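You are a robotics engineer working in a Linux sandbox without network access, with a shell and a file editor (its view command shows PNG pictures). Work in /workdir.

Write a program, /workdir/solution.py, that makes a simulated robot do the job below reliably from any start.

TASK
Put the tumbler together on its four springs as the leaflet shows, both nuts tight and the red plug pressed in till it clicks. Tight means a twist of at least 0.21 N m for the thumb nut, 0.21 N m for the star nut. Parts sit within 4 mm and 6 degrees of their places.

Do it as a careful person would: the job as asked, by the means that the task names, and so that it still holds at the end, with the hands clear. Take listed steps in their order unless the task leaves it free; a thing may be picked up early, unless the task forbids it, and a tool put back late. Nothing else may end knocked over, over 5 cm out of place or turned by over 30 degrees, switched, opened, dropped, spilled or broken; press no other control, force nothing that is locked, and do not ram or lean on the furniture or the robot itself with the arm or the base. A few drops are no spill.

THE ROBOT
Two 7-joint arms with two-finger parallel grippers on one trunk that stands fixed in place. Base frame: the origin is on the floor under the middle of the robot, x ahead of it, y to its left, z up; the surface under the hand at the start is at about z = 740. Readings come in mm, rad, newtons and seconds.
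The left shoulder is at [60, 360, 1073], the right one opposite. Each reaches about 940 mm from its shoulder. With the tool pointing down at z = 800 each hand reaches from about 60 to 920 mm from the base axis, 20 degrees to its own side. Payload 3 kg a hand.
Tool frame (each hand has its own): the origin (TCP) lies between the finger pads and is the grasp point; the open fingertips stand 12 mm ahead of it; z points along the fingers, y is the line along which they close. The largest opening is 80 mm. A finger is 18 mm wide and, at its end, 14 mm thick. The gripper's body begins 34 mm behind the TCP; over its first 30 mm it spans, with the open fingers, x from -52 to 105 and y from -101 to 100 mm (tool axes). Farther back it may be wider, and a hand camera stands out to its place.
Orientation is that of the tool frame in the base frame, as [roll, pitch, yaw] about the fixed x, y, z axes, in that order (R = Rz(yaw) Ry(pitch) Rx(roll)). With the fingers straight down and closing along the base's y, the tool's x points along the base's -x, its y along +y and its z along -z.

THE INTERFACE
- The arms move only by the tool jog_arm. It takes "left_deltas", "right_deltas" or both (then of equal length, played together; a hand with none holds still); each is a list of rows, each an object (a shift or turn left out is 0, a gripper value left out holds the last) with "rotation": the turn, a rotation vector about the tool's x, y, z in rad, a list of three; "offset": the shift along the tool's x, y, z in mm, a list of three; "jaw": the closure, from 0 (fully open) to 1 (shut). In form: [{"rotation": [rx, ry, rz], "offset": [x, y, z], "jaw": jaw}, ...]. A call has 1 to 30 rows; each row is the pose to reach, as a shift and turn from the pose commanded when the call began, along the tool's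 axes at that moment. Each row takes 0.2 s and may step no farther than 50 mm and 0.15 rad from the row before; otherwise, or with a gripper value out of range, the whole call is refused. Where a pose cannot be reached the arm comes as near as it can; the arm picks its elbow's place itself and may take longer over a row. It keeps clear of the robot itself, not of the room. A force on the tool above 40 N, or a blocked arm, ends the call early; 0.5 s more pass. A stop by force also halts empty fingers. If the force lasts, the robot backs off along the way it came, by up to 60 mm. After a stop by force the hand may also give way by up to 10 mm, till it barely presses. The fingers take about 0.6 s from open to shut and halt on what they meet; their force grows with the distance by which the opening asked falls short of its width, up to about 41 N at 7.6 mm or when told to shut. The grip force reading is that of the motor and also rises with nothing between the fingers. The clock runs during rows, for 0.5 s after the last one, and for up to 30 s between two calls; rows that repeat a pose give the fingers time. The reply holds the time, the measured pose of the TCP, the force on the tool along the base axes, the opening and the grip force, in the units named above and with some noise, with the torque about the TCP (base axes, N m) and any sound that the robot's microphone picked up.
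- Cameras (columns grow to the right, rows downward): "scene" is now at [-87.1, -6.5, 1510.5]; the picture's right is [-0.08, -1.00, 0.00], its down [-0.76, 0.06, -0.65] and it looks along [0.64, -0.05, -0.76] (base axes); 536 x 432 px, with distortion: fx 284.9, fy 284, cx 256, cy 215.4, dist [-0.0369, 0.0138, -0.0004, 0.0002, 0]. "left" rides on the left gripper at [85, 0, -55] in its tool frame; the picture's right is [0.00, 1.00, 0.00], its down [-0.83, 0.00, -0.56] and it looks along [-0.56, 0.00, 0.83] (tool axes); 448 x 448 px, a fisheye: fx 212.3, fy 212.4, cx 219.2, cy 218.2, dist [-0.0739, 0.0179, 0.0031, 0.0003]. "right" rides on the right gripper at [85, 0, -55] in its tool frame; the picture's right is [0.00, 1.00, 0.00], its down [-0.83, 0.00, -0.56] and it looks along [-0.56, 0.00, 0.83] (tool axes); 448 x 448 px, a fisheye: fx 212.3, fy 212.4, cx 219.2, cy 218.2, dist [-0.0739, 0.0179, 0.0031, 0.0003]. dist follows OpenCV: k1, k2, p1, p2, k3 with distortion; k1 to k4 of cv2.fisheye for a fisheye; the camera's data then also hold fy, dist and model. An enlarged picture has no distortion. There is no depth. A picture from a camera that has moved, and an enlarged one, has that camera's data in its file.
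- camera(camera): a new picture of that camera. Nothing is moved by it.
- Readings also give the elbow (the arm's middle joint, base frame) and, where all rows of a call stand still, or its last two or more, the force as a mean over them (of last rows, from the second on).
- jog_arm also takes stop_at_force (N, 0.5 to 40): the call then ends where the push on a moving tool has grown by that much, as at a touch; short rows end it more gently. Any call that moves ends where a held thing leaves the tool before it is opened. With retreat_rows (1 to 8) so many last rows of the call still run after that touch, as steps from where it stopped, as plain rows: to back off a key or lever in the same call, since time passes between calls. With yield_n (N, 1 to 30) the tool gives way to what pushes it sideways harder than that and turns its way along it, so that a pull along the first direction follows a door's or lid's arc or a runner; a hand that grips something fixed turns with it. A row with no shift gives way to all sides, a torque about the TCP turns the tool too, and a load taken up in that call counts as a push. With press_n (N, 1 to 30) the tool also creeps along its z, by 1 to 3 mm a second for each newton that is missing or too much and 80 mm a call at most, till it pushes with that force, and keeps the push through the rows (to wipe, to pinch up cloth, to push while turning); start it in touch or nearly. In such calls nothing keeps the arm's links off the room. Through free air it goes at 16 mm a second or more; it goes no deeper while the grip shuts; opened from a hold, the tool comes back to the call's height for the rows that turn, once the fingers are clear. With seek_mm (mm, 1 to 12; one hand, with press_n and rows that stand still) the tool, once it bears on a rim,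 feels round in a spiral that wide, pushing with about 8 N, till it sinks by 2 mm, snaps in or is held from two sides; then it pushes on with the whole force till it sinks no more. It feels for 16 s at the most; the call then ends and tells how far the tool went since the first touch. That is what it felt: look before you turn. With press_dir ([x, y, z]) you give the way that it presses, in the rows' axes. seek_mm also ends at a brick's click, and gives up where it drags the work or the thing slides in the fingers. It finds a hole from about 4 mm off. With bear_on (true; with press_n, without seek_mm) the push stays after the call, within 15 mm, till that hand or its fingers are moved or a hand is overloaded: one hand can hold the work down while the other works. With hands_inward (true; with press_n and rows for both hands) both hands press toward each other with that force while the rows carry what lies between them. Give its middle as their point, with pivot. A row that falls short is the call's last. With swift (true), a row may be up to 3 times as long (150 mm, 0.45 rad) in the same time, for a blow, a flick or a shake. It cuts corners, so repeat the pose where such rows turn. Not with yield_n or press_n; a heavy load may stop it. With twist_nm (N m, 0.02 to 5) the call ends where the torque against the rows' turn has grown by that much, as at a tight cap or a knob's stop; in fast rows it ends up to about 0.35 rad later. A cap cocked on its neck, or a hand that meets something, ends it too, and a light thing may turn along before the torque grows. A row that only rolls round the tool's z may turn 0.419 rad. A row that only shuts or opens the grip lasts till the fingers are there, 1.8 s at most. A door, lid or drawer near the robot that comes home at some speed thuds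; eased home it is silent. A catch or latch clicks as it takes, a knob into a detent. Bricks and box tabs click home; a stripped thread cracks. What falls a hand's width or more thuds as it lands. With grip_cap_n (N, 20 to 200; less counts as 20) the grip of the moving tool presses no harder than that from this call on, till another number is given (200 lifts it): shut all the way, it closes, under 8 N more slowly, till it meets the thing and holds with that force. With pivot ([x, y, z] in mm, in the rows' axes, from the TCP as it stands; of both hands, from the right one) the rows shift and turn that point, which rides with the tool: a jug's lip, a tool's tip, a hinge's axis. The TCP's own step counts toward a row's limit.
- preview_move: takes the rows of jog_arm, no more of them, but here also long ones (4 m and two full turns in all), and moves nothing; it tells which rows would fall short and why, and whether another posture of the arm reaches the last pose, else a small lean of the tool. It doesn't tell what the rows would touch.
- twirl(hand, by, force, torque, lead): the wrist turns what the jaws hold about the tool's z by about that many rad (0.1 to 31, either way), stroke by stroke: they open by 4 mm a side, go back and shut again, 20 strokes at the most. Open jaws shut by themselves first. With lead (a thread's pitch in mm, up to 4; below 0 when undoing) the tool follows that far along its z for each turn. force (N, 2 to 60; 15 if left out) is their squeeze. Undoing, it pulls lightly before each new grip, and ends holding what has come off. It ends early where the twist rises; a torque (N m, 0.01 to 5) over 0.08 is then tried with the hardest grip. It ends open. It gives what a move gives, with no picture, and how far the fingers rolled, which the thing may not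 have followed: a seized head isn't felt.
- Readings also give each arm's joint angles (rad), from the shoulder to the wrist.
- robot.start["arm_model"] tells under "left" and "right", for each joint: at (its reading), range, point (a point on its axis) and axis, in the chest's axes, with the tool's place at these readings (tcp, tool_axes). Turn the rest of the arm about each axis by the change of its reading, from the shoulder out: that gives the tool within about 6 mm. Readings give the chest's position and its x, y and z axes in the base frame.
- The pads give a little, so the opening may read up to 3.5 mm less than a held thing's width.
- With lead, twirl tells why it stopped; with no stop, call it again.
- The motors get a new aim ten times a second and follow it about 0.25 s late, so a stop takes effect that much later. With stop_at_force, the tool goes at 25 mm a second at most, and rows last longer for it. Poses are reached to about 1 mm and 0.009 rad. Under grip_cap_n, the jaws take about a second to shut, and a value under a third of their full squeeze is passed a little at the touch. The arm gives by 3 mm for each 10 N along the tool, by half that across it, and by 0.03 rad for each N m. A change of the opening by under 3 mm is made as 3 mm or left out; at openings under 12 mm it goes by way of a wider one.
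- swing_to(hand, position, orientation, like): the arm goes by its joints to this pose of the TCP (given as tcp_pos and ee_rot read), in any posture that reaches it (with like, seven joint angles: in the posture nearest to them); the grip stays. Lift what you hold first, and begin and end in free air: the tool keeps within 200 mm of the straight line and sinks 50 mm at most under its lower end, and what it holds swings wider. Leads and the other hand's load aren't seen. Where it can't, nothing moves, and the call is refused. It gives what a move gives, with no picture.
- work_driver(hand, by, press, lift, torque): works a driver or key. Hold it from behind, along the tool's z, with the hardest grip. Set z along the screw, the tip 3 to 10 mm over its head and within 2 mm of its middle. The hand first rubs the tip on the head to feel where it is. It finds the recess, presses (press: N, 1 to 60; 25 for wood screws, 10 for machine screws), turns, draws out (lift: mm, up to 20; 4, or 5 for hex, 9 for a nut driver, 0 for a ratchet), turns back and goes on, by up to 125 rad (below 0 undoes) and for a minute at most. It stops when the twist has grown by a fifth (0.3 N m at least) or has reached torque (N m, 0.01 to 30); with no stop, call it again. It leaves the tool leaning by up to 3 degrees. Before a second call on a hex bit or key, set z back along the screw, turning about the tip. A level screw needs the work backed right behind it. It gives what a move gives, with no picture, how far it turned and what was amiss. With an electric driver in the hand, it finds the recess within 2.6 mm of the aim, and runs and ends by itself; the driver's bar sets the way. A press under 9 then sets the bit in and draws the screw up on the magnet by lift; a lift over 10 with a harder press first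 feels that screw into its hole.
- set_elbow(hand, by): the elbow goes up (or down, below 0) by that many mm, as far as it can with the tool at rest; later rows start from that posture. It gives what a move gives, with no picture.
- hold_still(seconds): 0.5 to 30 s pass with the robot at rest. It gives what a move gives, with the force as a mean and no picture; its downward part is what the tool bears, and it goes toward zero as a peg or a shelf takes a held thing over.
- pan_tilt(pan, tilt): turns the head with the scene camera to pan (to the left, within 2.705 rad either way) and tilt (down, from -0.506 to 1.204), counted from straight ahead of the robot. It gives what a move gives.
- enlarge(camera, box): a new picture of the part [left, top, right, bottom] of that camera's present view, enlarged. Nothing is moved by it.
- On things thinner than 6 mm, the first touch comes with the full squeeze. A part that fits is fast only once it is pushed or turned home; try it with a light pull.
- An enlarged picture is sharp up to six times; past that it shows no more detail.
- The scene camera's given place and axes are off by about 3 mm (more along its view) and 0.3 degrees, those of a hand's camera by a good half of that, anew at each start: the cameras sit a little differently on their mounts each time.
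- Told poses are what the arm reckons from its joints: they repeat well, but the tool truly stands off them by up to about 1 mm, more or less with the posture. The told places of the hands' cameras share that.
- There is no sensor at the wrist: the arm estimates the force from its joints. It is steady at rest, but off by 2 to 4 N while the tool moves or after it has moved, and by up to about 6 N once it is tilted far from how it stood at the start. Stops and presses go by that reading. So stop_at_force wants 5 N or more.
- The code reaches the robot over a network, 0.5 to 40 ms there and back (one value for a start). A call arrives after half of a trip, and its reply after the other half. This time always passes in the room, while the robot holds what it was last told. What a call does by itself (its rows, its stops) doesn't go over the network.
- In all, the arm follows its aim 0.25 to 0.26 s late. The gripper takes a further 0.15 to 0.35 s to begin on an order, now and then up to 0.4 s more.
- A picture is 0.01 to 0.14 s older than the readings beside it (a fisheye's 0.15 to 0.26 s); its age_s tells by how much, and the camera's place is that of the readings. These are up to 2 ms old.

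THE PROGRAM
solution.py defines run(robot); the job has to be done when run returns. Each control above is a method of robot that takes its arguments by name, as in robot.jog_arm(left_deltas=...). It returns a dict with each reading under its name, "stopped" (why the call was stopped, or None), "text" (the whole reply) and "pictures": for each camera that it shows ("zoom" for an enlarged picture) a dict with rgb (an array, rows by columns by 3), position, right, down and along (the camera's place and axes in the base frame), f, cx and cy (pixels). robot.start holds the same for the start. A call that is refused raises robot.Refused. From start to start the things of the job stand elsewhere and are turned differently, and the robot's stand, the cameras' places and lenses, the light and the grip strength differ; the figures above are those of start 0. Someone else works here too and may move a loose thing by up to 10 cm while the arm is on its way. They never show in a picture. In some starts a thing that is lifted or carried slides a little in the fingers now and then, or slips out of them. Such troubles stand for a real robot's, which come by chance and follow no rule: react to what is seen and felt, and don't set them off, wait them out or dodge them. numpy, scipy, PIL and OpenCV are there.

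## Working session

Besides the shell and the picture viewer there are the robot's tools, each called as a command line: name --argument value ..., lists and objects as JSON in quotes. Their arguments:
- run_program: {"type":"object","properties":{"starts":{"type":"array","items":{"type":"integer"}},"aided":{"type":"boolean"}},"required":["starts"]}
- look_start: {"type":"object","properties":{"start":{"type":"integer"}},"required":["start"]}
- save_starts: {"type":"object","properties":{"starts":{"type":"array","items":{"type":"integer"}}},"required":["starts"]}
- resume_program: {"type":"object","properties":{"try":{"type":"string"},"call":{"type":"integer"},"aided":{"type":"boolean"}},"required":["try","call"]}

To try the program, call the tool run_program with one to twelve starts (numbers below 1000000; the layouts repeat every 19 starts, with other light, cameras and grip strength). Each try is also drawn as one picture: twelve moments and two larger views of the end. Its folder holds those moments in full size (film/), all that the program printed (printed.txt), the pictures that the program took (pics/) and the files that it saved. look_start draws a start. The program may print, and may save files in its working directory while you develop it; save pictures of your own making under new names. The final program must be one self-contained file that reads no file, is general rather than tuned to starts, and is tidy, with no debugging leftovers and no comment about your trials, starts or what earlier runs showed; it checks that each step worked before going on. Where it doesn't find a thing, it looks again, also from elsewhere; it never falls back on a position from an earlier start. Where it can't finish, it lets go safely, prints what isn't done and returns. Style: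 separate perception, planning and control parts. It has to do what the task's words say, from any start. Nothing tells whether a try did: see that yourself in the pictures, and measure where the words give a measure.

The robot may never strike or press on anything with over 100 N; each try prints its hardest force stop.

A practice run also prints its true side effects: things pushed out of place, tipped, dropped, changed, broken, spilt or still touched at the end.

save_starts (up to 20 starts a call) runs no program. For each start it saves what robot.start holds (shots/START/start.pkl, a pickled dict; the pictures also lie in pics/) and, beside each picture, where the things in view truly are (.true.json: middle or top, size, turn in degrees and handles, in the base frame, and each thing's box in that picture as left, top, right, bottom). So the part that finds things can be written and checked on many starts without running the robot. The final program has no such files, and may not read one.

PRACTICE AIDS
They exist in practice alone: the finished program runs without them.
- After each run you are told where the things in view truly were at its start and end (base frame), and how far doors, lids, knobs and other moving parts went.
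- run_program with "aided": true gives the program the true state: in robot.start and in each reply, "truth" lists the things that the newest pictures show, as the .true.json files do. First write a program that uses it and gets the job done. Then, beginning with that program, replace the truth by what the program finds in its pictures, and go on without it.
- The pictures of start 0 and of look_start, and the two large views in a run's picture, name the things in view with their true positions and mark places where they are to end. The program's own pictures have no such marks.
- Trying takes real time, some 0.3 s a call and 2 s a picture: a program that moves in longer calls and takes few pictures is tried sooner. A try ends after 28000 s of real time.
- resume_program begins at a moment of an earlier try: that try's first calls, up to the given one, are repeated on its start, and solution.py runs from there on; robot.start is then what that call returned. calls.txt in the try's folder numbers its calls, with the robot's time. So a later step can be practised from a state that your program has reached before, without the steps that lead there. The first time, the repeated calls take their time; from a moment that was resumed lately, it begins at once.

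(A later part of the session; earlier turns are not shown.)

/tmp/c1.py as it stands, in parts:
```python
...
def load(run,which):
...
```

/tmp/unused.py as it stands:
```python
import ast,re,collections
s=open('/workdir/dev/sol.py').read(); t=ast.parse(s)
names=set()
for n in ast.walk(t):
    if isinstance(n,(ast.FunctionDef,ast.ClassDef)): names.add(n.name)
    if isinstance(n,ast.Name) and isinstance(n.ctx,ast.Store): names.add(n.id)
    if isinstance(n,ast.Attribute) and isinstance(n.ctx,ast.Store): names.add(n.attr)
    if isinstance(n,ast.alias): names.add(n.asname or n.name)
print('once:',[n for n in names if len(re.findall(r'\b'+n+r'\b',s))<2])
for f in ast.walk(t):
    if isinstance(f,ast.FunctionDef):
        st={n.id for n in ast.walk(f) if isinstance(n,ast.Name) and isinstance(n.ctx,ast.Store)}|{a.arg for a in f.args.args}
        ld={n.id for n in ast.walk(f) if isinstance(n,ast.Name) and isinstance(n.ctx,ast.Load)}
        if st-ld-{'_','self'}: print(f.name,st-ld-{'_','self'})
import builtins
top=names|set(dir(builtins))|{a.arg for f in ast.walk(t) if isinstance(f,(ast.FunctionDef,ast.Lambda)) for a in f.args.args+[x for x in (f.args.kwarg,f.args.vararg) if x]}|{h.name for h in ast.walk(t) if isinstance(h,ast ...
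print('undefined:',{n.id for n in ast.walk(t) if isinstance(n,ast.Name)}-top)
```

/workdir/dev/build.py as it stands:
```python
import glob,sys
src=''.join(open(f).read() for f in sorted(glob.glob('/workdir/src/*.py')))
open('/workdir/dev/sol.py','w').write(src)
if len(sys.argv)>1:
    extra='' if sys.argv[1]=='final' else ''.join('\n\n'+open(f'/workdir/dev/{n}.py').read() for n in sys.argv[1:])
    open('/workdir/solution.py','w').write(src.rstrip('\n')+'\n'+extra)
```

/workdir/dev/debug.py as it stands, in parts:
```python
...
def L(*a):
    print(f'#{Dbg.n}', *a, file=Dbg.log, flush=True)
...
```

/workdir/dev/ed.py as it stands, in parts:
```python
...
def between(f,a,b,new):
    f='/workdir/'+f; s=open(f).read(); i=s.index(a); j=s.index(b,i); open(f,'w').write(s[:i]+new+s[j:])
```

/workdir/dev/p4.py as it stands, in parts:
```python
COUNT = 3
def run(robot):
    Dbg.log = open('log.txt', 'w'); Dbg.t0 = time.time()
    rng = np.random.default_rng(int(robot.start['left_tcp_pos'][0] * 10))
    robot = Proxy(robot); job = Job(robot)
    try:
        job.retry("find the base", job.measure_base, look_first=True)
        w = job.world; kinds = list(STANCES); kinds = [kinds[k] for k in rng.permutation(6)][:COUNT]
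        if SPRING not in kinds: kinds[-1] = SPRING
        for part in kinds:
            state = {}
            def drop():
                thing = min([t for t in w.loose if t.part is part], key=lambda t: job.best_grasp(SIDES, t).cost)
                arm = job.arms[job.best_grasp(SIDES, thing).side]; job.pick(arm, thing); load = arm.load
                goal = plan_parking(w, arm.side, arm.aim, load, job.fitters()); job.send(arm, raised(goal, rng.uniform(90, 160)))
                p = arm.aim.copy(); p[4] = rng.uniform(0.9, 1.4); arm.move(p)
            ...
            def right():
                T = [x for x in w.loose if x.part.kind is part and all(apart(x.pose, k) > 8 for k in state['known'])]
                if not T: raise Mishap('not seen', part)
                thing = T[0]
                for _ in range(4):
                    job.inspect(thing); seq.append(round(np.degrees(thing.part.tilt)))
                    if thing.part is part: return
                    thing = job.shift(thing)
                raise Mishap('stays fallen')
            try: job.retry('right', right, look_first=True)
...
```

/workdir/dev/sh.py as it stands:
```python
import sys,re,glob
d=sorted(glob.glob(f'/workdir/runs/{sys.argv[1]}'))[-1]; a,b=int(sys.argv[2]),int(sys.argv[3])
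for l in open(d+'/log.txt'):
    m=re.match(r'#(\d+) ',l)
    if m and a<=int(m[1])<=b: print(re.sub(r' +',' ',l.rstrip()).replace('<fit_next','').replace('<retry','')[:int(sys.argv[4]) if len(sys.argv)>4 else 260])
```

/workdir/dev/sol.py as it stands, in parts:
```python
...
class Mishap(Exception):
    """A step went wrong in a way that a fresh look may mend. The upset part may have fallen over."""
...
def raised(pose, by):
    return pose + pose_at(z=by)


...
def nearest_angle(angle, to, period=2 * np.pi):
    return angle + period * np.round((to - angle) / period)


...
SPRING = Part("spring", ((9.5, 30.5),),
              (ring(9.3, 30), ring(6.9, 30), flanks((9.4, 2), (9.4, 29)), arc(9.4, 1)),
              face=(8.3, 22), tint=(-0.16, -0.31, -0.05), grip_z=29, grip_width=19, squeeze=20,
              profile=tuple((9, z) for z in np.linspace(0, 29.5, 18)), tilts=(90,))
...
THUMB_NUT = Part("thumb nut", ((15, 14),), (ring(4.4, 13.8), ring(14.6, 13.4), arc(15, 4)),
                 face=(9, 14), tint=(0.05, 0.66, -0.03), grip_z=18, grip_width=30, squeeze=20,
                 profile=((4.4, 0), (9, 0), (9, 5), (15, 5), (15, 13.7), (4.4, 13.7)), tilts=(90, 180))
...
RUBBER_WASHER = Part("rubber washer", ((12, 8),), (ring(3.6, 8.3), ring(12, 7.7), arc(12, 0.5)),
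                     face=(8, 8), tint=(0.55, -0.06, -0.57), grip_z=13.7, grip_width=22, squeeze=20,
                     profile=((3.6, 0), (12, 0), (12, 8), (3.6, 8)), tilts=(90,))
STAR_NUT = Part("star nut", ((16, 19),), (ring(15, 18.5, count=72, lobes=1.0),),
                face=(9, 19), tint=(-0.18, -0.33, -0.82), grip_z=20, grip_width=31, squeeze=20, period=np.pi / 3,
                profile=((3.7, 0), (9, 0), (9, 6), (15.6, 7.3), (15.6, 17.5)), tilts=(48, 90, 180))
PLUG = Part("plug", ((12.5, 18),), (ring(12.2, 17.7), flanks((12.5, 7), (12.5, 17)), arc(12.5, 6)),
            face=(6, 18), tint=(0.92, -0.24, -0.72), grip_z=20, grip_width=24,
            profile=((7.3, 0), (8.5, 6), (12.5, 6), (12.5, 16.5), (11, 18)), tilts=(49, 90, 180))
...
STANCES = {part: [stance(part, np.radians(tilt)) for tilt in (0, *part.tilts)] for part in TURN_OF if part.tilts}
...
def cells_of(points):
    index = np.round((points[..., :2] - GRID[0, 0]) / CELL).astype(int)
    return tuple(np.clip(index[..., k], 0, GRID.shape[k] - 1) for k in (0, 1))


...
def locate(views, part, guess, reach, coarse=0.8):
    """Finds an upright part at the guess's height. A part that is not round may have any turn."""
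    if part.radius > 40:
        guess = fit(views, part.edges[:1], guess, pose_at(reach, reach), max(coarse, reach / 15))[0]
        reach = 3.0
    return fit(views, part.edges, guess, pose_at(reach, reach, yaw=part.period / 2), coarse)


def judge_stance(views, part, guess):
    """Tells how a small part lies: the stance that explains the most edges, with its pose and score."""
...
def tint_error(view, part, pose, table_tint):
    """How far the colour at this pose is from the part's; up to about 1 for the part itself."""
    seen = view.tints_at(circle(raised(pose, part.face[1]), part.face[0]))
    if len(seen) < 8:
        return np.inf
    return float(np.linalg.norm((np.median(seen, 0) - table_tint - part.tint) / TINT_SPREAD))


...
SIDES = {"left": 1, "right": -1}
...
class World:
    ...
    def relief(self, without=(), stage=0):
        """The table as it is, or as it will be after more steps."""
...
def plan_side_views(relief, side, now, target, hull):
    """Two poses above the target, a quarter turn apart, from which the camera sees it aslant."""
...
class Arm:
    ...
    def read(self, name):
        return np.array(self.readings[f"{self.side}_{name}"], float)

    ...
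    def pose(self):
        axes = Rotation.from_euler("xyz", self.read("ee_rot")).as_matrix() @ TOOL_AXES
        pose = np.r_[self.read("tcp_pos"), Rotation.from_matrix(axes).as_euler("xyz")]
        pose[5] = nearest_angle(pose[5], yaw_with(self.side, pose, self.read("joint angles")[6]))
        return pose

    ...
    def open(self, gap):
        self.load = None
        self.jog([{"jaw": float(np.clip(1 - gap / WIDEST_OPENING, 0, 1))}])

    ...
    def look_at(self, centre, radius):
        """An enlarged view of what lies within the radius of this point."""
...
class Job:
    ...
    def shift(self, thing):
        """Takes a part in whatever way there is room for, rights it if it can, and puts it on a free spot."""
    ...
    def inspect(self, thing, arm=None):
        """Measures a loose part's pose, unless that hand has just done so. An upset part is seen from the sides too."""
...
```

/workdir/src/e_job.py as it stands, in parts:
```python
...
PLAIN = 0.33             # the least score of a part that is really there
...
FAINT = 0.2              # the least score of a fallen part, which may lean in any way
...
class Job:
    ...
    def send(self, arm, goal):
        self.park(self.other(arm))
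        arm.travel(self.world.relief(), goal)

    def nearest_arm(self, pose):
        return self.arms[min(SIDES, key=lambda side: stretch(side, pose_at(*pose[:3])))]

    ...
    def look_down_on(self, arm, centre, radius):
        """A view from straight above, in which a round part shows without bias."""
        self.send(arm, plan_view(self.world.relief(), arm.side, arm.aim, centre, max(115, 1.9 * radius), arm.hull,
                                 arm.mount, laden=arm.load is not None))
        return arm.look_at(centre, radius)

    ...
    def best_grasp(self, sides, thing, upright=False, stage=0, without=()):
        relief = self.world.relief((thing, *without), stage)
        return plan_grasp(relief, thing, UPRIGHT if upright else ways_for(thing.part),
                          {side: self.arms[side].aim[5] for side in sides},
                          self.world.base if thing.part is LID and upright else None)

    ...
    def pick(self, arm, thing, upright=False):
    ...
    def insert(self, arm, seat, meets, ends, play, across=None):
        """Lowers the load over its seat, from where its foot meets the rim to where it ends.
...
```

```bash
cd /workdir; python - <<'EOF'
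s=open('dev/p4.py').read()
s=s.replace("COUNT = 3\n","""COUNT = 3
_treat = treatments; FORCE = [None]
def treatments(thing):
    T = _treat(thing)
    return T[-1:] if FORCE[0] is thing else T
_detour = detour
def detour(thing, way, poses):
    return _detour(thing, way, poses) + (6 * np.abs(np.sin(poses[:, 5] - thing.pose[5] - FORCE[1])) + 12 * abs(way[1] - FORCE[2]) if thing.part.grip == 'anyhow' and len(FORCE) > 1 else 0)
""")
s=s.replace("""                    thing = job.shift(thing)
""","""                    if len(seq) == 1: FORCE[:] = [thing, rng.uniform(0.5, 2.6), rng.choice([-0.49, -0.28, 0.0])]; seq.append(f'turn {FORCE[1]:.1f} pitch {FORCE[2]}')
                    thing = job.shift(thing)
""")
s=s.replace("kinds = list(STANCES); kinds = [kinds[k] for k in rng.permutation(6)][:COUNT]","kinds = [STAR_NUT, PLUG, SPRING, [RUBBER_WASHER, THUMB_NUT][rng.integers(2)]]")
open('dev/p6.py','w').write(s)
EOF
python dev/build.py debug p6
```

```text
(no output)
```

run_program --starts '[60,63,64,71]' --aided true

```text
start 60: the program ran to its end; ended at 915 s after 516 calls; force stops 0; side effects: none; picture: runs/046_start60/film.png
truly, at the start (base frame, mm): tumbler base middle [690.0, 25.0, 776.0], turned -90.0 degrees; coil spring middle [554.0, 100.0, 755.0], turned -77.0 degrees; coil spring middle [842.0, -135.0, 755.0], turned 112.0 degrees; coil spring middle [765.0, -336.0, 755.0], turned -118.0 degrees; coil spring middle [854.0, 78.0, 755.0], turned -30.0 degrees; shaker plate middle [801.0, 195.0, 796.0], turned -86.0 degrees; tumbler bowl middle [602.0, 237.0, 770.0], turned -171.0 degrees; clamp washer middle [788.0, -87.0, 744.0], turned 164.0 degrees; tumbler lid middle [638.0, -151.0, 751.0], turned -81.0 degrees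; rubber washer middle [834.0, -182.0, 744.0], turned 152.0 degrees; thumb nut middle [837.0, 25.0, 747.0], turned 168.0 degrees; star nut middle [766.0, -214.0, 749.0], turned -149.0 degrees; filler plug middle [449.0, -81.0, 749.0], turned -44.0 degrees; copper fan pendant middle [605.0, 375.0, 770.0], turned -90.0 degrees; black fan pendant middle [641.0, 375.0, 770.0], turned -90.0 degrees; gold fan pendant middle [677.0, 375.0, 770.0], turned -90.0 degrees
truly, at the end (base frame, mm): tumbler base middle [690.0, 25.0, 776.0], turned -90.0 degrees; coil spring middle [556.0, 157.0, 755.0], turned -132.0 degrees; coil spring middle [842.0, -135.0, 755.0], turned 110.0 degrees; coil spring middle [765.0, -336.0, 755.0], turned -118.0 degrees; coil spring middle [854.0, 78.0, 755.0], turned -30.0 degrees; shaker plate middle [801.0, 195.0, 796.0], turned -86.0 degrees; tumbler bowl middle [602.0, 237.0, 770.0], turned -172.0 degrees; clamp washer middle [788.0, -87.0, 744.0], turned 164.0 degrees; tumbler lid middle [640.0, -153.0, 751.0], turned -80.0 degrees; rubber washer middle [834.0, -182.0, 744.0], turned 152.0 degrees; thumb nut middle [480.0, 139.0, 747.0], turned -58.0 degrees; star nut middle [499.0, 59.0, 749.0], turned 62.0 degrees; filler plug middle [420.0, -80.0, 749.0], turned -55.0 degrees; copper fan pendant middle [605.0, 375.0, 770.0], turned -90.0 degrees; black fan pendant middle [641.0, 375.0, 770.0], turned -90.0 degrees; gold fan pendant middle [677.0, 375.0, 770.0], turned -90.0 degrees
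star nut 180 [786.0, -144.0, 749.0] [180, 'turn 2.5 pitch -0.49', 0] now [0] calls 89
plug 49 [421.0, -80.0, 751.0] [49, 'turn 2.1 pitch -0.28', 49, 0] now [0] calls 107
spring upright
thumb nut 180 [566.0, -94.0, 747.0] [180, 'turn 0.9 pitch 0.0', 0] now [0] calls 83
calls 514 real 1043

start 63: the program ran to its end; ended at 793 s after 456 calls; force stops 1, the hardest at 40 N; side effects: none; picture: runs/046_start63/film.png
truly, at the start (base frame, mm): tumbler base middle [576.0, 53.0, 776.0], turned -88.0 degrees; coil spring middle [447.0, 153.0, 755.0], turned 148.0 degrees; coil spring middle [441.0, -68.0, 755.0], turned 80.0 degrees; coil spring middle [695.0, -288.0, 755.0], turned 97.0 degrees; coil spring middle [729.0, -135.0, 755.0], turned -142.0 degrees; shaker plate middle [703.0, 262.0, 796.0], turned -99.0 degrees; tumbler bowl middle [464.0, 279.0, 770.0], turned 119.0 degrees; clamp washer middle [379.0, 94.0, 744.0], turned -80.0 degrees; tumbler lid middle [572.0, -122.0, 751.0], turned -84.0 degrees; rubber washer middle [718.0, -187.0, 744.0], turned 156.0 degrees; thumb nut middle [759.0, -76.0, 747.0], turned 103.0 degrees; star nut middle [797.0, -244.0, 749.0], turned 9.0 degrees; filler plug middle [450.0, 93.0, 749.0], turned 109.0 degrees; cloth middle [596.0, -367.0, 756.0], its own corners [[549.0, -460.0, 752.0], [600.0, -449.0, 755.0], [592.0, -260.0, 741.0], [530.0, -353.0, 741.0]], 28% lying open; black fan pendant middle [541.0, 425.0, 770.0], turned -90.0 degrees; copper fan pendant middle [505.0, 425.0, 770.0], turned -90.0 degrees
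truly, at the end (base frame, mm): tumbler base middle [576.0, 53.0, 776.0], turned -88.0 degrees; coil spring middle [476.0, 99.0, 749.0], turned -142.0 degrees; coil spring middle [484.0, -27.0, 755.0], turned 80.0 degrees; coil spring middle [695.0, -288.0, 755.0], turned 97.0 degrees; coil spring middle [716.0, -94.0, 749.0], turned 168.0 degrees; shaker plate middle [703.0, 262.0, 796.0], turned -99.0 degrees; tumbler bowl middle [464.0, 279.0, 770.0], turned 119.0 degrees; clamp washer middle [379.0, 94.0, 744.0], turned -80.0 degrees; tumbler lid middle [572.0, -122.0, 751.0], turned -84.0 degrees; rubber washer middle [717.0, -271.0, 744.0], turned 154.0 degrees; thumb nut middle [759.0, -76.0, 747.0], turned 103.0 degrees; star nut middle [399.0, 19.0, 749.0], turned -48.0 degrees; filler plug middle [442.0, -141.0, 749.0], turned -14.0 degrees; cloth middle [596.0, -367.0, 756.0], its own corners [[549.0, -460.0, 752.0], [600.0, -449.0, 755.0], [592.0, -260.0, 741.0], [530.0, -353.0, 741.0]], 28% lying open; rack foot middle [605.0, 630.0, 859.0], turned -90.0 degrees; gold fan pendant middle [577.0, 425.0, 770.0], turned -90.0 degrees
star nut 180 [694.0, -121.0, 749.0] [180, 'turn 1.6 pitch 0.0', 0] now [0] calls 90
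plug 180 [379.0, 158.0, 749.0] [180, 'turn 1.7 pitch -0.49', 0] now [0] calls 90
spring 90 [476.0, 99.0, 749.0] [0] now [90, 0, 0, 90] calls 41
rubber washer upright
calls 456 real 897

start 64: the program ran to its end; ended at 1142 s after 670 calls; force stops 0; side effects: none; picture: runs/046_start64/film.png
truly, at the start (base frame, mm): tumbler base middle [555.0, 89.0, 776.0], turned -101.0 degrees; coil spring middle [672.0, 89.0, 755.0], turned -107.0 degrees; coil spring middle [393.0, 82.0, 755.0], turned 55.0 degrees; coil spring middle [765.0, -176.0, 755.0], turned 142.0 degrees; coil spring middle [730.0, 98.0, 755.0], turned -161.0 degrees; shaker plate middle [716.0, 285.0, 796.0], turned 80.0 degrees; tumbler bowl middle [519.0, 284.0, 770.0], turned -69.0 degrees; clamp washer middle [560.0, -187.0, 744.0], turned 16.0 degrees; tumbler lid middle [436.0, -101.0, 751.0], turned 76.0 degrees; rubber washer middle [654.0, -84.0, 744.0], turned 156.0 degrees; thumb nut middle [694.0, 31.0, 747.0], turned 89.0 degrees; star nut middle [727.0, -87.0, 749.0], turned -71.0 degrees; filler plug middle [656.0, -30.0, 749.0], turned -148.0 degrees; copper fan pendant middle [505.0, 425.0, 770.0], turned -90.0 degrees; black fan pendant middle [541.0, 425.0, 770.0], turned -90.0 degrees; gold fan pendant middle [577.0, 425.0, 770.0], turned -90.0 degrees
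truly, at the end (base frame, mm): tumbler base middle [555.0, 89.0, 776.0], turned -101.0 degrees; coil spring middle [672.0, 89.0, 755.0], turned -107.0 degrees; coil spring middle [398.0, 17.0, 755.0], turned 31.0 degrees; coil spring middle [765.0, -176.0, 755.0], turned 142.0 degrees; coil spring middle [730.0, 98.0, 755.0], turned -161.0 degrees; shaker plate middle [716.0, 285.0, 796.0], turned 80.0 degrees; tumbler bowl middle [519.0, 284.0, 770.0], turned -69.0 degrees; clamp washer middle [560.0, -187.0, 744.0], turned 16.0 degrees; tumbler lid middle [436.0, -107.0, 751.0], turned 75.0 degrees; rubber washer middle [701.0, -181.0, 744.0], turned -139.0 degrees; thumb nut middle [694.0, 31.0, 747.0], turned 90.0 degrees; star nut middle [460.0, -126.0, 762.0], turned 1.0 degrees; filler plug middle [719.0, -40.0, 749.0], turned 42.0 degrees; cloth middle [596.0, -367.0, 756.0], its own corners [[549.0, -460.0, 752.0], [600.0, -449.0, 755.0], [592.0, -260.0, 741.0], [530.0, -353.0, 741.0]], 28% lying open; leaflet middle [894.0, 75.0, 873.0], turned -90.0 degrees; rack foot middle [605.0, 630.0, 859.0], turned -90.0 degrees
While trying to right: not seen.
star nut 43 [460.0, -122.0, 762.0] [0] now [43] calls 70
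plug 90 [679.0, -11.0, 753.0] [90, 'turn 0.8 pitch 0.0', 90, 0] now [0] calls 103
While trying to right: the spring slipped out of the fingers.
spring 90 [433.0, -9.0, 749.0] [90, 'turn 2.1 pitch 0.0', 90, 0] now [0, 180, 0, 0] calls 158
rubber washer 90 [701.0, -178.0, 751.0] [90, 'turn 1.3 pitch -0.49', 90, 0] now [180] calls 107
calls 670 real 1312

start 71: the program ran to its end; ended at 1033 s after 584 calls; force stops 0; side effects: none; picture: runs/046_start71/film.png
truly, at the start (base frame, mm): tumbler base middle [584.0, -42.0, 776.0], turned -88.0 degrees; coil spring middle [463.0, -15.0, 755.0], turned -38.0 degrees; coil spring middle [652.0, -152.0, 755.0], turned -42.0 degrees; coil spring middle [401.0, -83.0, 755.0], turned 159.0 degrees; coil spring middle [747.0, -75.0, 755.0], turned -108.0 degrees; shaker plate middle [704.0, 167.0, 796.0], turned -109.0 degrees; tumbler bowl middle [442.0, 172.0, 770.0], turned 153.0 degrees; clamp washer middle [698.0, -29.0, 744.0], turned -179.0 degrees; tumbler lid middle [380.0, -205.0, 751.0], turned 94.0 degrees; rubber washer middle [791.0, -282.0, 744.0], turned -166.0 degrees; thumb nut middle [571.0, -153.0, 747.0], turned 152.0 degrees; star nut middle [755.0, -362.0, 749.0], turned 171.0 degrees; filler plug middle [718.0, -250.0, 749.0], turned 154.0 degrees; black fan pendant middle [649.0, 325.0, 770.0], turned -90.0 degrees; copper fan pendant middle [613.0, 325.0, 770.0], turned -90.0 degrees; gold fan pendant middle [685.0, 325.0, 770.0], turned -90.0 degrees
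truly, at the end (base frame, mm): 
While trying to find the base: the base is not under the hand.
star nut 180 [752.0, -347.0, 750.0] [180, 'turn 1.3 pitch -0.28', 0] now [0] calls 91
plug 90 [699.0, -326.0, 753.0] [90, 'turn 1.1 pitch -0.49', 90, 0] now [0] calls 108
spring 90 [406.0, -42.0, 749.0] [90, 'turn 1.9 pitch -0.28', 90, 0] now [] calls 118
rubber washer gone
calls 584 real 1199
```

```bash
cd /workdir; python dev/sh.py 046_start71 26 36 260; echo; grep -n "MISHAP\|STANCE\|>> \|^#[0-9]* base\|force" runs/046_start63/log.txt | cut -c1-250 | tail -32
```

```text
#27 FIT BASE refine_base<survey [585.82 -41.78 740. 0. 0. 0.03] d [2.89 2.13 0. 0. 0. 0. ] s=0.63 err [ 1.82 0.22 -6. ] yaw 2/-88 tilt 0
#27 FIT BASE refine_base<survey [585.78 -41.74 740. 0. 0. 0.03] d [-0.04 0.04 0. 0. 0. -0.01] s=0.72 err [ 1.78 0.26 -6. ] yaw 1/-88 tilt 0
#27 base [585.78 -41.74 740. 0. 0. 0.03] sprin(655,-152) sprin(459,-14) sprin(402,-84) sprin(748,-75) plate(707,167) bowl(441,173) clamp(700,-29) thumb(570,-155) lid(380,-206) rubbe(793,-281) star (756,-362) plug(718,-251)
#27 >> measure_base real 64
#28 . squeeze<measure_base r t=54 [497.7, -43.4, 928.3] [-3.14 0. 0. ] q [ 0.28 0.19 0.35 -2.45] F [-0.4, -0.4, 0.8] sw -0.07 Tz -0.03 gap 0.0
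#29 . send<measure_base r t=55 [585.3, -42.0, 928.6] [-3.14 0. 0. ] q [ 0.26 0.38 0.31 -2.5 ] F [0.2, -0.2, 0.8] sw -0.13 Tz 0.02 gap 0.0
#30 . send<measure_base r t=56 [585.5, -41.3, 845.1] [-3.14 0. 0. ] q [ 0.31 0.53 0.24 -2.47] F [-0.4, -0.1, 0.3] sw -0.15 Tz 0.03 gap 0.0
#31 . lower<measure_base r t=62 [585.1, -41.8, 822.4] [-3.14 0. 0. ] q [ 0.31 0.58 0.23 -2.45] F [-0.3, 0.3, 0.6] sw -0.15 Tz 0.05 gap 0.0
#32 . lower<measure_base r t=67 [585.4, -41.8, 800.0] [-3.14 0. 0. ] q [ 0.32 0.62 0.22 -2.44] F [-0.5, 0.9, -0.1] sw -0.16 Tz 0.21 gap 0.0
#33 . measure_base<run r t=68 [585.0, -42.2, 845.0] [-3.14 -0. 0. ] q [ 0.29 0.53 0.26 -2.46] F [-0.1, -0.9, -1.2] sw -0.15 Tz 0.0 gap 0.0
#33 MISHAP measure_base the base is not under the hand
#33 >> survey real 80
#34 . survey<run l t=69 [559.8, 559.6, 1099.8] [3.14 0. 1.94] q [-0.24 -0.05 -0.13 -1.57] F [-1.0, 0.5, 1.4] sw 0.01 Tz 0.18 gap 79.9
#35 . open<survey l t=69 [559.8, 559.5, 1099.8] [3.14 0. 1.94] q [-0.24 -0.05 -0.13 -1.57] F [-1.0, 0.4, 1.5] sw 0.01 Tz 0.19 gap 79.9
#36 . survey<run r t=71 [585.0, -42.1, 1070.0] [-3.14 0. 0. ] q [ 0.23 0.21 0.35 -2.54] F [-0.1, -0.1, -1.5] sw -0.08 Tz 0.05 gap 0.0

1:#0 >> survey  real 0
24:#30 base [574.95  54.1  740.     0.     0.     0.03] sprin(695,-286) sprin(441,-70) sprin(445,149) sprin(729,-134) plate(704,263) bowl(463,278) clamp(377,92) thumb(759,-73) lid(569,-124) rubbe(719,-184) star (797,-242) plug(448,91)
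25:#30 >> measure_base real 71
33:#37 >> calibrate left real 86
93:#63 >> calibrate right real 132
159:#95 >> survey real 196
184:#127 base [576.34  53.75 739.7    0.     0.     0.03] sprin(446,151) sprin(440,-70) sprin(695,-287) sprin(729,-135) plate(703,263) bowl(462,280) clamp(377,94) thumb(758,-76) lid(571,-123) rubbe(719,-186) star (796,-243) plug(449,93)
186:#127 >> pick right ('star nut', array([ 796.23, -242.81,  739.7 ,    0.  ,    0.  ,    0.23])) real 273
209:#151   . drop<retry<run r t=268 [780.4, -239.4, 895.1] [ 3.14 -0.73  2.11] q [ 0.17  1.17 -0.42  0.87] F [1.1, 4.5, 1.4] sw 0.48 Tz 0.28 gap 30.3 stopped in row 10 (right hand): the force on the tool passed its limit at 40 N (the readings are fro
212:#156 >> survey  real 334
238:#189 base [576.34  53.75 739.7    0.     0.    -1.54] sprin(441,-69) sprin(449,153) sprin(718,-94) sprin(695,-287) plate(703,262) bowl(462,279) clamp(377,93) thumb(758,-76) lid(571,-123) rubbe(717,-187) star (700,-117) plug(449,94)
246:#202 STANCE star nut 180 [ 693.92 -120.66  739.7     0.      0.      0.82] s=0.39 true 180 [694.0, -121.0, 749.0]
248:#202 >> shift ('star nut', array([ 693.92, -120.66,  739.7 ,    0.  ,    0.  ,    0.82])) real 434
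249:#202 >> pick right ('star nut', array([ 693.92, -120.66,  739.7 ,    0.  ,    0.  ,    0.82])) real 434
264:#217 >> hand_over right real 458
276:#228 >> put_aside left real 489
289:#246 STANCE star nut 0 [399.63  19.43 739.7    0.     0.    -1.87] s=0.40 true 0 [399.0, 19.0, 749.0]
292:#246 >> pick left ('plug', array([448.92,  93.62, 739.7 ,   0.  ,   0.  ,   0.  ])) real 539
316:#273 >> survey  real 588
337:#301 base [576.34  53.75 739.7    0.     0.    -1.54] sprin(442,-68) sprin(447,155) sprin(695,-287) plate(703,263) bowl(463,280) clamp(377,94) thumb(758,-75) lid(571,-123) rubbe(717,-187) star (399,20) plug(378,158)
343:#312 STANCE plug 180 [378.8  158.68 739.7    0.     0.     0.  ] s=0.51 true 180 [379.0, 158.0, 749.0]
345:#312 >> shift ('plug', array([378.8 , 158.68, 739.7 ,   0.  ,   0.  ,   0.  ])) real 653
346:#312 >> pick left ('plug', array([378.8 , 158.68, 739.7 ,   0.  ,   0.  ,   0.  ])) real 654
362:#328 >> hand_over left real 671
375:#340 >> put_aside right real 692
393:#363 STANCE plug 0 [ 441.48 -140.87  739.7     0.      0.      1.57] s=0.49 true 0 [442.0, -141.0, 749.0]
396:#363 >> pick left ('spring', array([447.08, 154.71, 739.7 ,   0.  ,   0.  ,   0.  ])) real 739
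420:#390 >> survey  real 776
440:#417 base [576.34  53.75 739.7    0.     0.    -1.54] sprin(695,-286) sprin(484,-28) sprin(472,104) sprin(716,-100) plate(703,262) bowl(462,280) clamp(377,93) thumb(758,-76) lid(571,-123) rubbe(717,-187) star (399,19) plug(442,-141)
449:#431 STANCE spring 0 [483.19 -25.71 739.7    0.     0.     0.  ] s=0.59 true 0 [484.0, -27.0, 755.0]
452:#431 >> pick right ('rubber washer', array([ 717.02, -186.81,  739.7 ,    0.  ,    0.  ,    0.  ])) real 849
```

```bash
cd /workdir; grep -n "MISHAP\|STANCE\|>> \|^#[0-9]* base" runs/046_start64/log.txt | cut -c1-260 | sed -n 5,24p; for s in 60 63 64; do grep "lower<measure_base" runs/046_start$s/log.txt | cut -c1-220; done
```

```text
92:#62 >> calibrate right real 131
158:#94 >> survey real 195
183:#126 base [554.92  89.09 740.4    0.     0.    -0.2 ] sprin(395,82) sprin(729,98) sprin(671,89) sprin(765,-174) plate(717,285) bowl(520,284) clamp(560,-188) thumb(694,31) lid(437,-101) rubbe(655,-83) star (727,-87) plug(657,-29)
185:#126 >> pick right ('star nut', array([726.89, -87.06, 740.4 ,   0.  ,   0.  ,  -0.14])) real 272
207:#151 >> survey  real 325
230:#181 base [554.92  89.09 740.4    0.     0.    -1.77] sprin(395,83) sprin(670,89) sprin(730,97) sprin(764,-174) plate(717,285) bowl(520,284) clamp(560,-188) thumb(694,31) lid(436,-100) rubbe(654,-84) plug(657,-30)
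231:#181 >> survey  real 388
251:#208 base [554.92  89.09 740.4    0.     0.    -1.77] sprin(765,-174) sprin(393,79) sprin(672,87) sprin(732,99) plate(717,285) bowl(520,285) clamp(560,-188) thumb(694,31) lid(436,-101) rubbe(655,-83) star (748,468) plug(656,-29)
259:#221 STANCE star nut 0 [751.7  453.2  740.4    0.     0.     0.37] s=0.28 true 43 [460.0, -122.0, 762.0]
262:#221 >> pick right ('plug', array([656.29, -29.42, 740.4 ,   0.  ,   0.  ,   0.  ])) real 474
284:#246 >> survey  real 525
307:#276 base [554.92  89.09 740.4    0.     0.    -1.77] sprin(394,82) sprin(764,-174) sprin(671,90) sprin(730,98) plate(717,285) bowl(519,285) clamp(560,-188) thumb(694,31) lid(436,-101) rubbe(654,-83) star (748,468) plug(678,-10)
315:#289 STANCE plug 90 [677.01 -10.21 740.4    0.     0.     2.51] s=0.48 true 90 [679.0, -11.0, 753.0]
317:#289 >> shift ('plug', array([677.01, -10.21, 740.4 ,   0.  ,   0.  ,   2.51])) real 609
318:#289 >> pick right ('plug', array([677.01, -10.21, 740.4 ,   0.  ,   0.  ,   2.51])) real 610
333:#304 >> put_aside right real 627
345:#321 STANCE plug 90 [697.02 -38.85 740.4    0.     0.     4.37] s=0.47 true 90 [698.0, -36.0, 753.0]
347:#321 >> shift ('plug', array([697.02, -38.85, 740.4 ,   0.  ,   0.  ,  -1.91])) real 654
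348:#321 >> pick right ('plug', array([697.02, -38.85, 740.4 ,   0.  ,   0.  ,  -1.91])) real 655
359:#332 >> put_aside right real 669
#33   . lower<measure_base<retry l t=69 [691.5, 26.5, 822.6] [ 3.14 -0.    1.57] q [ 0.33  0.83  0.2  -0.97] F [0.6, -0.2, 0.0] sw 0.17 Tz 0.04 gap 0.0 
#34   . lower<measure_base<retry l t=73 [691.0, 26.7, 812.8] [ 3.14 -0.    1.57] q [ 0.33  0.85  0.2  -0.97] F [0.3, -0.4, 0.9] sw 0.17 Tz -0.03 gap 0.0 stopped in row 15 (left hand): TOUCH
#35   . lower<measure_base<retry l t=75 [691.0, 26.7, 812.8] [ 3.14 -0.    1.57] q [ 0.33  0.85  0.2  -0.97] F [0.3, -0.6, 1.4] sw 0.17 Tz -0.02 gap 0.0 stopped in row 6 (left hand): TOUCH
#34   . lower<measure_base<retry l t=70 [575.1, 54.2, 823.0] [-3.14  0.    1.92] q [ 0.25  0.55  0.29 -0.51] F [0.2, -0.3, 0.8] sw 0.17 Tz 0.03 gap 0.0 
#35   . lower<measure_base<retry l t=74 [574.9, 53.6, 811.7] [-3.14 -0.    1.92] q [ 0.26  0.57  0.28 -0.5 ] F [-0.4, -1.2, -0.1] sw 0.18 Tz -0.04 gap 0.0 stopped in row 17 (left hand): TOUCH
#36   . lower<measure_base<retry l t=75 [574.9, 53.6, 811.7] [-3.14 -0.    1.92] q [ 0.26  0.57  0.28 -0.5 ] F [-0.7, -1.4, 0.1] sw 0.18 Tz -0.02 gap 0.0 stopped in row 5 (left hand): TOUCH
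#33   . lower<measure_base<retry l t=70 [553.1, 89.1, 822.7] [ 3.14 -0.    1.92] q [ 0.18  0.47  0.31 -0.53] F [-2.4, 0.0, 0.2] sw 0.17 Tz 0.0 gap 0.0 
#34   . lower<measure_base<retry l t=74 [553.6, 88.6, 812.4] [-3.14 -0.    1.92] q [ 0.19  0.5   0.3  -0.52] F [-2.2, -0.1, 0.0] sw 0.17 Tz -0.04 gap 0.0 stopped in row 16 (left hand): TOUCH
#35   . lower<measure_base<retry l t=75 [553.6, 88.5, 812.4] [ 3.14 -0.    1.92] q [ 0.19  0.5   0.3  -0.52] F [-2.0, 0.0, 0.3] sw 0.17 Tz -0.1 gap 0.0 stopped in row 5 (left hand): TOUCH
```

```bash
cd /workdir; grep "^#[0-9]* base" runs/046_start71/log.txt | cut -c1-60 | head -3; python - <<'EOF'
import glob,re,numpy as np
n=0;rows=[]
for d in sorted(glob.glob('runs/03[468]_*')+glob.glob('runs/041_*')):
    try: L=open(d+'/log.txt').read().split('\n')
    except: continue
    n+=1; base=None
    for i,l in enumerate(L):
        m=re.match(r'#\d+ base \[\s*([-\d.]+)\s+([-\d.]+)',l)
        if m: base=np.array([float(m[1]),float(m[2])])
        m=re.match(r'#(\d+) SLIP (\S+) \[([-\d.]+), ([-\d.]+), ([-\d.]+)',l)
        if m:
            what=next((re.search(r'the (.*) slipped',x)[1] for x in L[i:i+6] if 'slipped' in x),'?')
            p=np.array([float(m[k]) for k in (3,4,5)])
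            print(d[5:],m[1],what,m[2],p,'from base',round(np.hypot(*(p[:2]-base))))
print(n)
EOF
grep -c slipped runs/040_*/printed.txt
```

```text
#27 base [585.78 -41.74 740.     0.     0.     0.03] sprin(6
#63 base [570.32  49.36 740.     0.     0.     0.04] sprin(4
#164 base [571.53  48.69 740.4    0.     0.     0.04] sprin(
036_start61 321 bowl send<look_down_on<aim_at [423.4 180.9 929.7] from base 267
036_start62 389 bowl pick<fetch<fit_next [587.8 265.1 828.3] from base 212
036_start63 142 spring send<look_down_on<aim_at [447.2 153.  872.3] from base 163
036_start63 432 plate send<find_plate_pegs<fit_plate [ 608.8  147.2 1079.2] from base 99
036_start64 408 thumb nut straighten<send<put_aside [ 719.9   39.5 1082.3] from base 172
036_start68 420 thumb nut send<look_down_on<aim_at [ 624.  -125.4  872.6] from base 172
036_start71 140 spring send<look_down_on<aim_at [526.2 -70.9 873. ] from base 65
036_start71 365 plate send<find_plate_pegs<fit_plate [ 618.6  111.9 1080. ] from base 158
036_start71 413 plate send<find_plate_pegs<fit_plate [691.9 159.5 974.3] from base 229
036_start71 580 clamp washer send<look_down_on<aim_at [720.6  80.9 935.1] from base 184
038_start101 325 ? survey<retry<run [408.6 317.7 830.1] from base 313
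038_start101 502 lid send<look_down_on<aim_at [ 571.6 -122.6  919.4] from base 176
038_start101 586 lid settle<insert<fit_on_rod [575.5  52.4 972.4] from base 1
038_start93 409 thumb nut send<look_down_on<aim_at [442.8 -48.1 995.1] from base 157
038_start95 204 spring send<look_down_on<aim_at [ 640.5 -326.5  798.1] from base 326
038_start95 647 rubber washer send<put_aside<shift [729.2 -86.1 792. ] from base 203
041_start110 203 spring send<look_down_on<aim_at [591.3 -26.9 870.7] from base 103
041_start115 207 spring pick<fetch<fit_next [752.9 -58.9 795. ] from base 132
041_start115 208 ? survey<retry<run [ 559.7  560.  1099.3] from base 579
041_start116 145 spring send<look_down_on<aim_at [530.7 111.6 869.1] from base 208
041_start117 348 plate send<find_plate_pegs<fit_plate [802.3 195.  871.8] from base 204
041_start117 450 bowl send<look_down_on<aim_at [546.9 275.  929.4] from base 289
041_start120 277 plate send<find_plate_pegs<fit_plate [ 702.9  263.3 1080.2] from base 245
041_start123 416 bowl send<look_down_on<aim_at [435.7 181.9 971.1] from base 299
37
runs/040_start103/printed.txt:0
runs/040_start104/printed.txt:0
runs/040_start105/printed.txt:0
runs/040_start106/printed.txt:0
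runs/040_start107/printed.txt:0
runs/040_start108/printed.txt:1
runs/040_start109/printed.txt:0
runs/040_start110/printed.txt:0
runs/040_start111/printed.txt:1
runs/040_start112/printed.txt:0
runs/040_start113/printed.txt:1
runs/040_start114/printed.txt:0
```

```bash
cd /workdir; grep -B3 -A2 -H "passed its limit" runs/03[468]_*/log.txt runs/041_*/log.txt | sed 's/runs.//; s/.log.txt//; s/  */ /g' | cut -c1-330 | head -70
```

```text
041_start122-#590 . settle<pick<fetch l t=1104 [455.6, 81.5, 767.1] [ 3.14 -0. 2.18] q [ 0.39 0.46 0.18 -0.13] F [2.5, 1.4, 1.3] sw 0.11 Tz -0.02 gap 35.9 
041_start122-#591 . settle<pick<fetch l t=1106 [458.4, 83.8, 757.9] [ 3.14 -0. 2.18] q [ 0.39 0.49 0.16 -0.13] F [0.5, -0.5, 2.1] sw 0.12 Tz 0.15 gap 35.9 
041_start122-#592 . lower<pick<fetch l t=1106 [458.2, 83.7, 753.5] [ 3.14 -0. 2.18] q [ 0.4 0.5 0.16 -0.13] F [2.1, 0.4, 2.0] sw 0.12 Tz 0.13 gap 35.9 
041_start122:#593 . squeeze<pick<fetch l t=1108 [458.5, 83.6, 754.8] [ 3.14 -0. 2.18] q [ 0.4 0.5 0.16 -0.13] F [-0.3, 0.9, 3.2] sw 0.12 Tz 0.03 gap 20.1 stopped in row 1 (left hand): the force on the tool passed its limit at 40 N (the readings are from after the stop); the commanded pose is now the measured one
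041_start122-#594 . pick<fetch<fit_next l t=1109 [458.5, 84.3, 778.7] [ 3.14 -0.01 2.18] q [ 0.37 0.43 0.2 -0.15] F [1.2, 1.0, 1.0] sw 0.11 Tz 0.09 gap 19.9 
041_start122-#595 . send<look_down_on<aim_at l t=1111 [457.8, 82.8, 993.0] [ 3.14 -0. 2.18] q [ 0.27 -0.09 0.34 -0.38] F [0.6, -0.1, 0.7] sw -0.03 Tz 0.17 gap 19.9 
--
041_start123-#29 . send<measure_base<retry r t=50 [591.6, -73.3, 928.3] [3.14 0. 0. ] q [ 0.17 0.36 0.34 -2.54] F [-1.3, 0.9, 2.2] sw -0.13 Tz 0.08 gap 0.0 
041_start123-#30 . send<measure_base<retry r t=51 [592.2, -73.1, 845.2] [-3.14 0. 0. ] q [ 0.2 0.52 0.3 -2.48] F [0.5, 0.6, 2.1] sw -0.17 Tz -0.01 gap 0.0 
041_start123-#31 . lower<measure_base<retry r t=55 [591.7, -73.9, 821.6] [-3.14 0. 0. ] q [ 0.21 0.56 0.29 -2.47] F [0.4, 0.7, 3.2] sw -0.18 Tz 0.23 gap 0.0 
041_start123:#32 . lower<measure_base<retry r t=57 [592.2, -73.3, 812.4] [-3.14 0. 0. ] q [ 0.21 0.58 0.28 -2.46] F [-0.8, -0.1, 2.5] sw -0.18 Tz 0.18 gap 0.0 stopped in row 10 (right hand): the force on the tool passed its limit at 40 N (the readings are from after the stop); the commanded pose is now the measured one
041_start123-#33 . lower<measure_base<retry r t=59 [592.1, -73.4, 812.5] [-3.14 0. 0. ] q [ 0.21 0.58 0.28 -2.46] F [0.1, -0.6, 2.2] sw -0.18 Tz 0.24 gap 0.0 stopped in row 5 (right hand): TOUCH
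041_start123-#34 . measure_base<retry<run r t=60 [592.1, -72.9, 845.0] [-3.14 -0. 0. ] q [ 0.19 0.52 0.31 -2.48] F [0.4, 1.1, 2.7] sw -0.18 Tz 0.09 gap 0.0 
```

```bash
cd /workdir; python dev/sh.py 046_start64 208 222 200 | grep -v " \. "; python - <<'EOF'
import glob,re,collections,numpy as np,pickle,cv2
c=collections.defaultdict(list); t=collections.defaultdict(list)
for d in glob.glob('runs/03[468]_*')+glob.glob('runs/041_*'):
    try: L=open(d+'/log.txt').read().split('\n')
    except: continue
    for a,b in zip(L,L[1:]):
        m=re.match(r'#\d+ FIT (\w+) inspect.* s=([\d.]+)',a); n=re.match(r'#\d+ TINT .* ([\d.]+)$',b)
        if m and n: c[m[1]].append(float(m[2])); t[m[1]].append(float(n[1]))
for k in c: print(k,len(c[k]),np.sort(c[k])[:8].round(2),np.median(c[k]),'tint',np.sort(t[k])[-5:])
D=pickle.load(open('runs/046_start64/dbg.pkl','rb'))
S=D['stances'][0]; ims=[cv2.resize(v[0]['rgb'],(400,400)) for v in S['views']]
cv2.imwrite('/tmp/fp.png',np.hstack(ims)[...,::-1])
EOF
```

```text
#208 FIT BASE refine_base<survey [554.92 88.74 740.4 0. 0. -1.77] d [ 0. -0.35 0. 0. 0. 0. ] s=0.66 err [-0.08 -0.26 -5.6 ] yaw -101/-101 tilt 0
#208 FIT BASE refine_base<survey [554.96 88.78 740.4 0. 0. -1.77] d [0.04 0.04 0. 0. 0. 0. ] s=0.69 err [-0.04 -0.22 -5.6 ] yaw -101/-101 tilt 0
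#208 base [554.92 89.09 740.4 0. 0. -1.77] sprin(765,-174) sprin(393,79) sprin(672,87) sprin(732,99) plate(717,285) bowl(520,285) clamp(560,-188) thumb(694,31) lid(436,-101) rubbe(655,-83) star (748,4
#221 STANCE star nut 0 [751.7 453.2 740.4 0. 0. 0.37] s=0.28 true 43 [460.0, -122.0, 762.0]
#221 FIT STAR_NUT inspect<right [746.42 448.78 740.4 0. 0. 0.12] d [-5.28 -4.42 0. 0. 0. -0.26] s=0.53 err [286.42 570.78 -12.1 ] yaw 7/1 tilt 43
#221 TINT star nut 0.45
#221 >> pick right ('plug', array([656.29, -29.42, 740.4 , 0. , 0. , 0. ])) real 474
SPRING 177 [0.59 0.6  0.62 0.62 0.62 0.63 0.63 0.63] 0.7 tint [0.71 0.76 0.78 0.82 0.93]
PLATE 41 [0.66 0.67 0.67 0.67 0.67 0.68 0.68 0.68] 0.7 tint [0.27 0.29 0.29 0.3  0.33]
BOWL 42 [0.33 0.64 0.65 0.65 0.65 0.66 0.66 0.66] 0.69 tint [0.82 0.84 0.88 0.91 0.99]
CLAMP_WASHER 51 [0.79 0.8  0.8  0.81 0.81 0.81 0.81 0.81] 0.84 tint [0.23 0.23 0.25 0.29 0.32]
THUMB_NUT 52 [0.48 0.48 0.5  0.53 0.56 0.58 0.59 0.6 ] 0.715 tint [0.75 0.78 0.86 0.9  1.25]
LID 39 [0.72 0.73 0.73 0.73 0.74 0.74 0.74 0.75] 0.76 tint [0.22 0.23 0.23 0.25 0.25]
RUBBER_WASHER 48 [0.63 0.64 0.65 0.65 0.65 0.65 0.65 0.65] 0.68 tint [0.59 0.6  0.62 0.63 0.71]
STAR_NUT 48 [0.52 0.52 0.53 0.54 0.54 0.55 0.56 0.56] 0.6 tint [0.41 0.42 0.48 0.56 0.56]
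PLUG 47 [0.61 0.62 0.63 0.63 0.63 0.63 0.63 0.63] 0.65 tint [0.68 0.7  0.73 0.78 0.86]
```

View /tmp/fp.png

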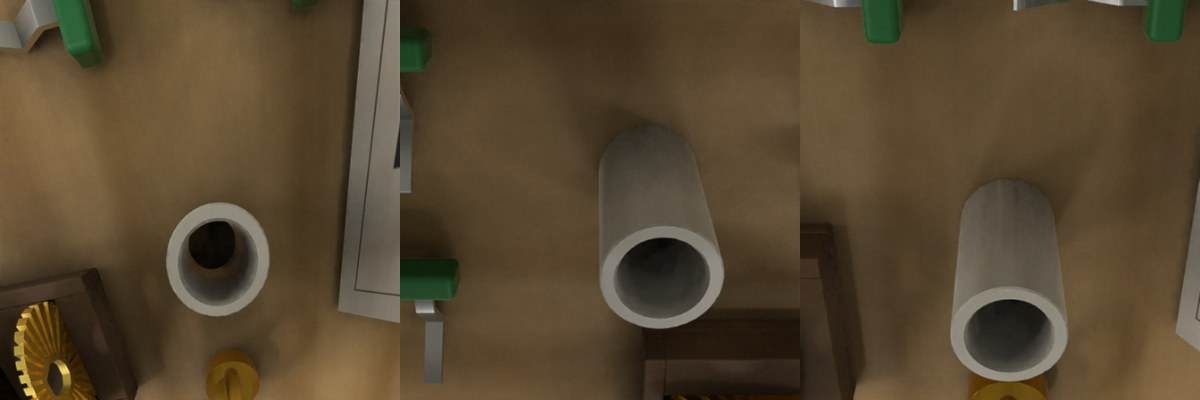

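```bash
cd /workdir; grep -h " STANCE " runs/03[4-9]_*/log.txt runs/04*/log.txt | python -c "
import sys,re,collections
c=collections.defaultdict(list)
for l in sys.stdin:
    m=re.search(r'STANCE (.*?) (\d+) \[.*s=([\d.]+)',l); c[m[1],m[2]].append(float(m[3]))
for k in sorted(c): print(k,len(c[k]),sorted(c[k])[:7])
"
python - <<'EOF'
import sys; sys.path.insert(0,'dev')
from ed import *
between('src/e_job.py','    def inspect(self, thing, arm=None):','    def pick(self, arm','''    def inspect(self, thing, arm=None):
        """Measures a loose part's pose, unless that hand has just done so.

        What may have fallen over, or may be something else that only looks the same from above, is seen from the
        sides too.
        """
        world, part = self.world, thing.part.kind
        arm = arm or self.arms[self.best_grasp(SIDES, thing).side or self.nearest_arm(thing.pose).side]
        if arm.inspected == (thing, arm.aim.tobytes()):
            return
        foreign = world.hints.fixtures[cells_of(thing.pose)]
        all_round = part in world.hints.upset or foreign and part in STANCES
        centre, radius = raised(thing.pose, thing.part.bulk[0][1]), part.radius + (30 if all_round else 20)
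        views, model, pose, likely = [self.look_down_on(arm, centre, radius)], part, thing.pose, True
        if all_round:
            for side_view in plan_side_views(world.relief(), arm.side, arm.aim, centre, arm.hull):
                self.send(arm, side_view)
                views.append(arm.look_at(centre, radius))
            model, pose, score = judge_stance(views, part, pose)
            likely = score >= (PLAIN if foreign or world.hints.fixtures[cells_of(pose)] else FAINT)
        if likely and not model.tilt:
            model, (pose, score) = part, locate(views[:1], part, pose, 12)
            likely = score >= PLAIN
        if not likely or tint_error(views[0], model, pose, arm.table_tint) > 2:
            world.hints.doubted.append(thing)
            raise Mishap(f"the {part.name} is not where it was seen", part)
        pose[5] = nearest_angle(pose[5], 0.0)
        thing.part, thing.pose, arm.inspected = model, pose, (thing, arm.aim.tobytes())

''')
EOF
python dev/build.py; python /tmp/unused.py; awk 'length>120{print FILENAME": "FNR}' src/*.py
```

```text
('clamp washer', '0') 6 [0.74, 0.76, 0.78, 0.8, 0.82, 0.83]
('clamp washer', '180') 1 [0.77]
('clamp washer', '90') 1 [0.15]
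('plug', '0') 7 [0.49, 0.5, 0.5, 0.51, 0.51, 0.51, 0.53]
('plug', '180') 2 [0.49, 0.51]
('plug', '49') 2 [0.45, 0.48]
('plug', '90') 4 [0.47, 0.48, 0.48, 0.49]
('rubber washer', '0') 4 [0.62, 0.63, 0.64, 0.65]
('rubber washer', '90') 2 [0.47, 0.48]
('spring', '0') 46 [0.56, 0.56, 0.57, 0.57, 0.58, 0.58, 0.59]
('spring', '90') 16 [0.37, 0.37, 0.38, 0.38, 0.39, 0.39, 0.39]
('star nut', '0') 7 [0.28, 0.35, 0.38, 0.4, 0.4, 0.41, 0.43]
('star nut', '180') 3 [0.38, 0.39, 0.4]
('star nut', '48') 1 [0.37]
('star nut', '90') 2 [0.24, 0.27]
('thumb nut', '0') 6 [0.55, 0.55, 0.59, 0.6, 0.63, 0.64]
('thumb nut', '180') 1 [0.51]
once: []
undefined: set()
```

```bash
cd /workdir; cp -r src /tmp/src_047; python dev/build.py debug
```

```text
(no output)
```

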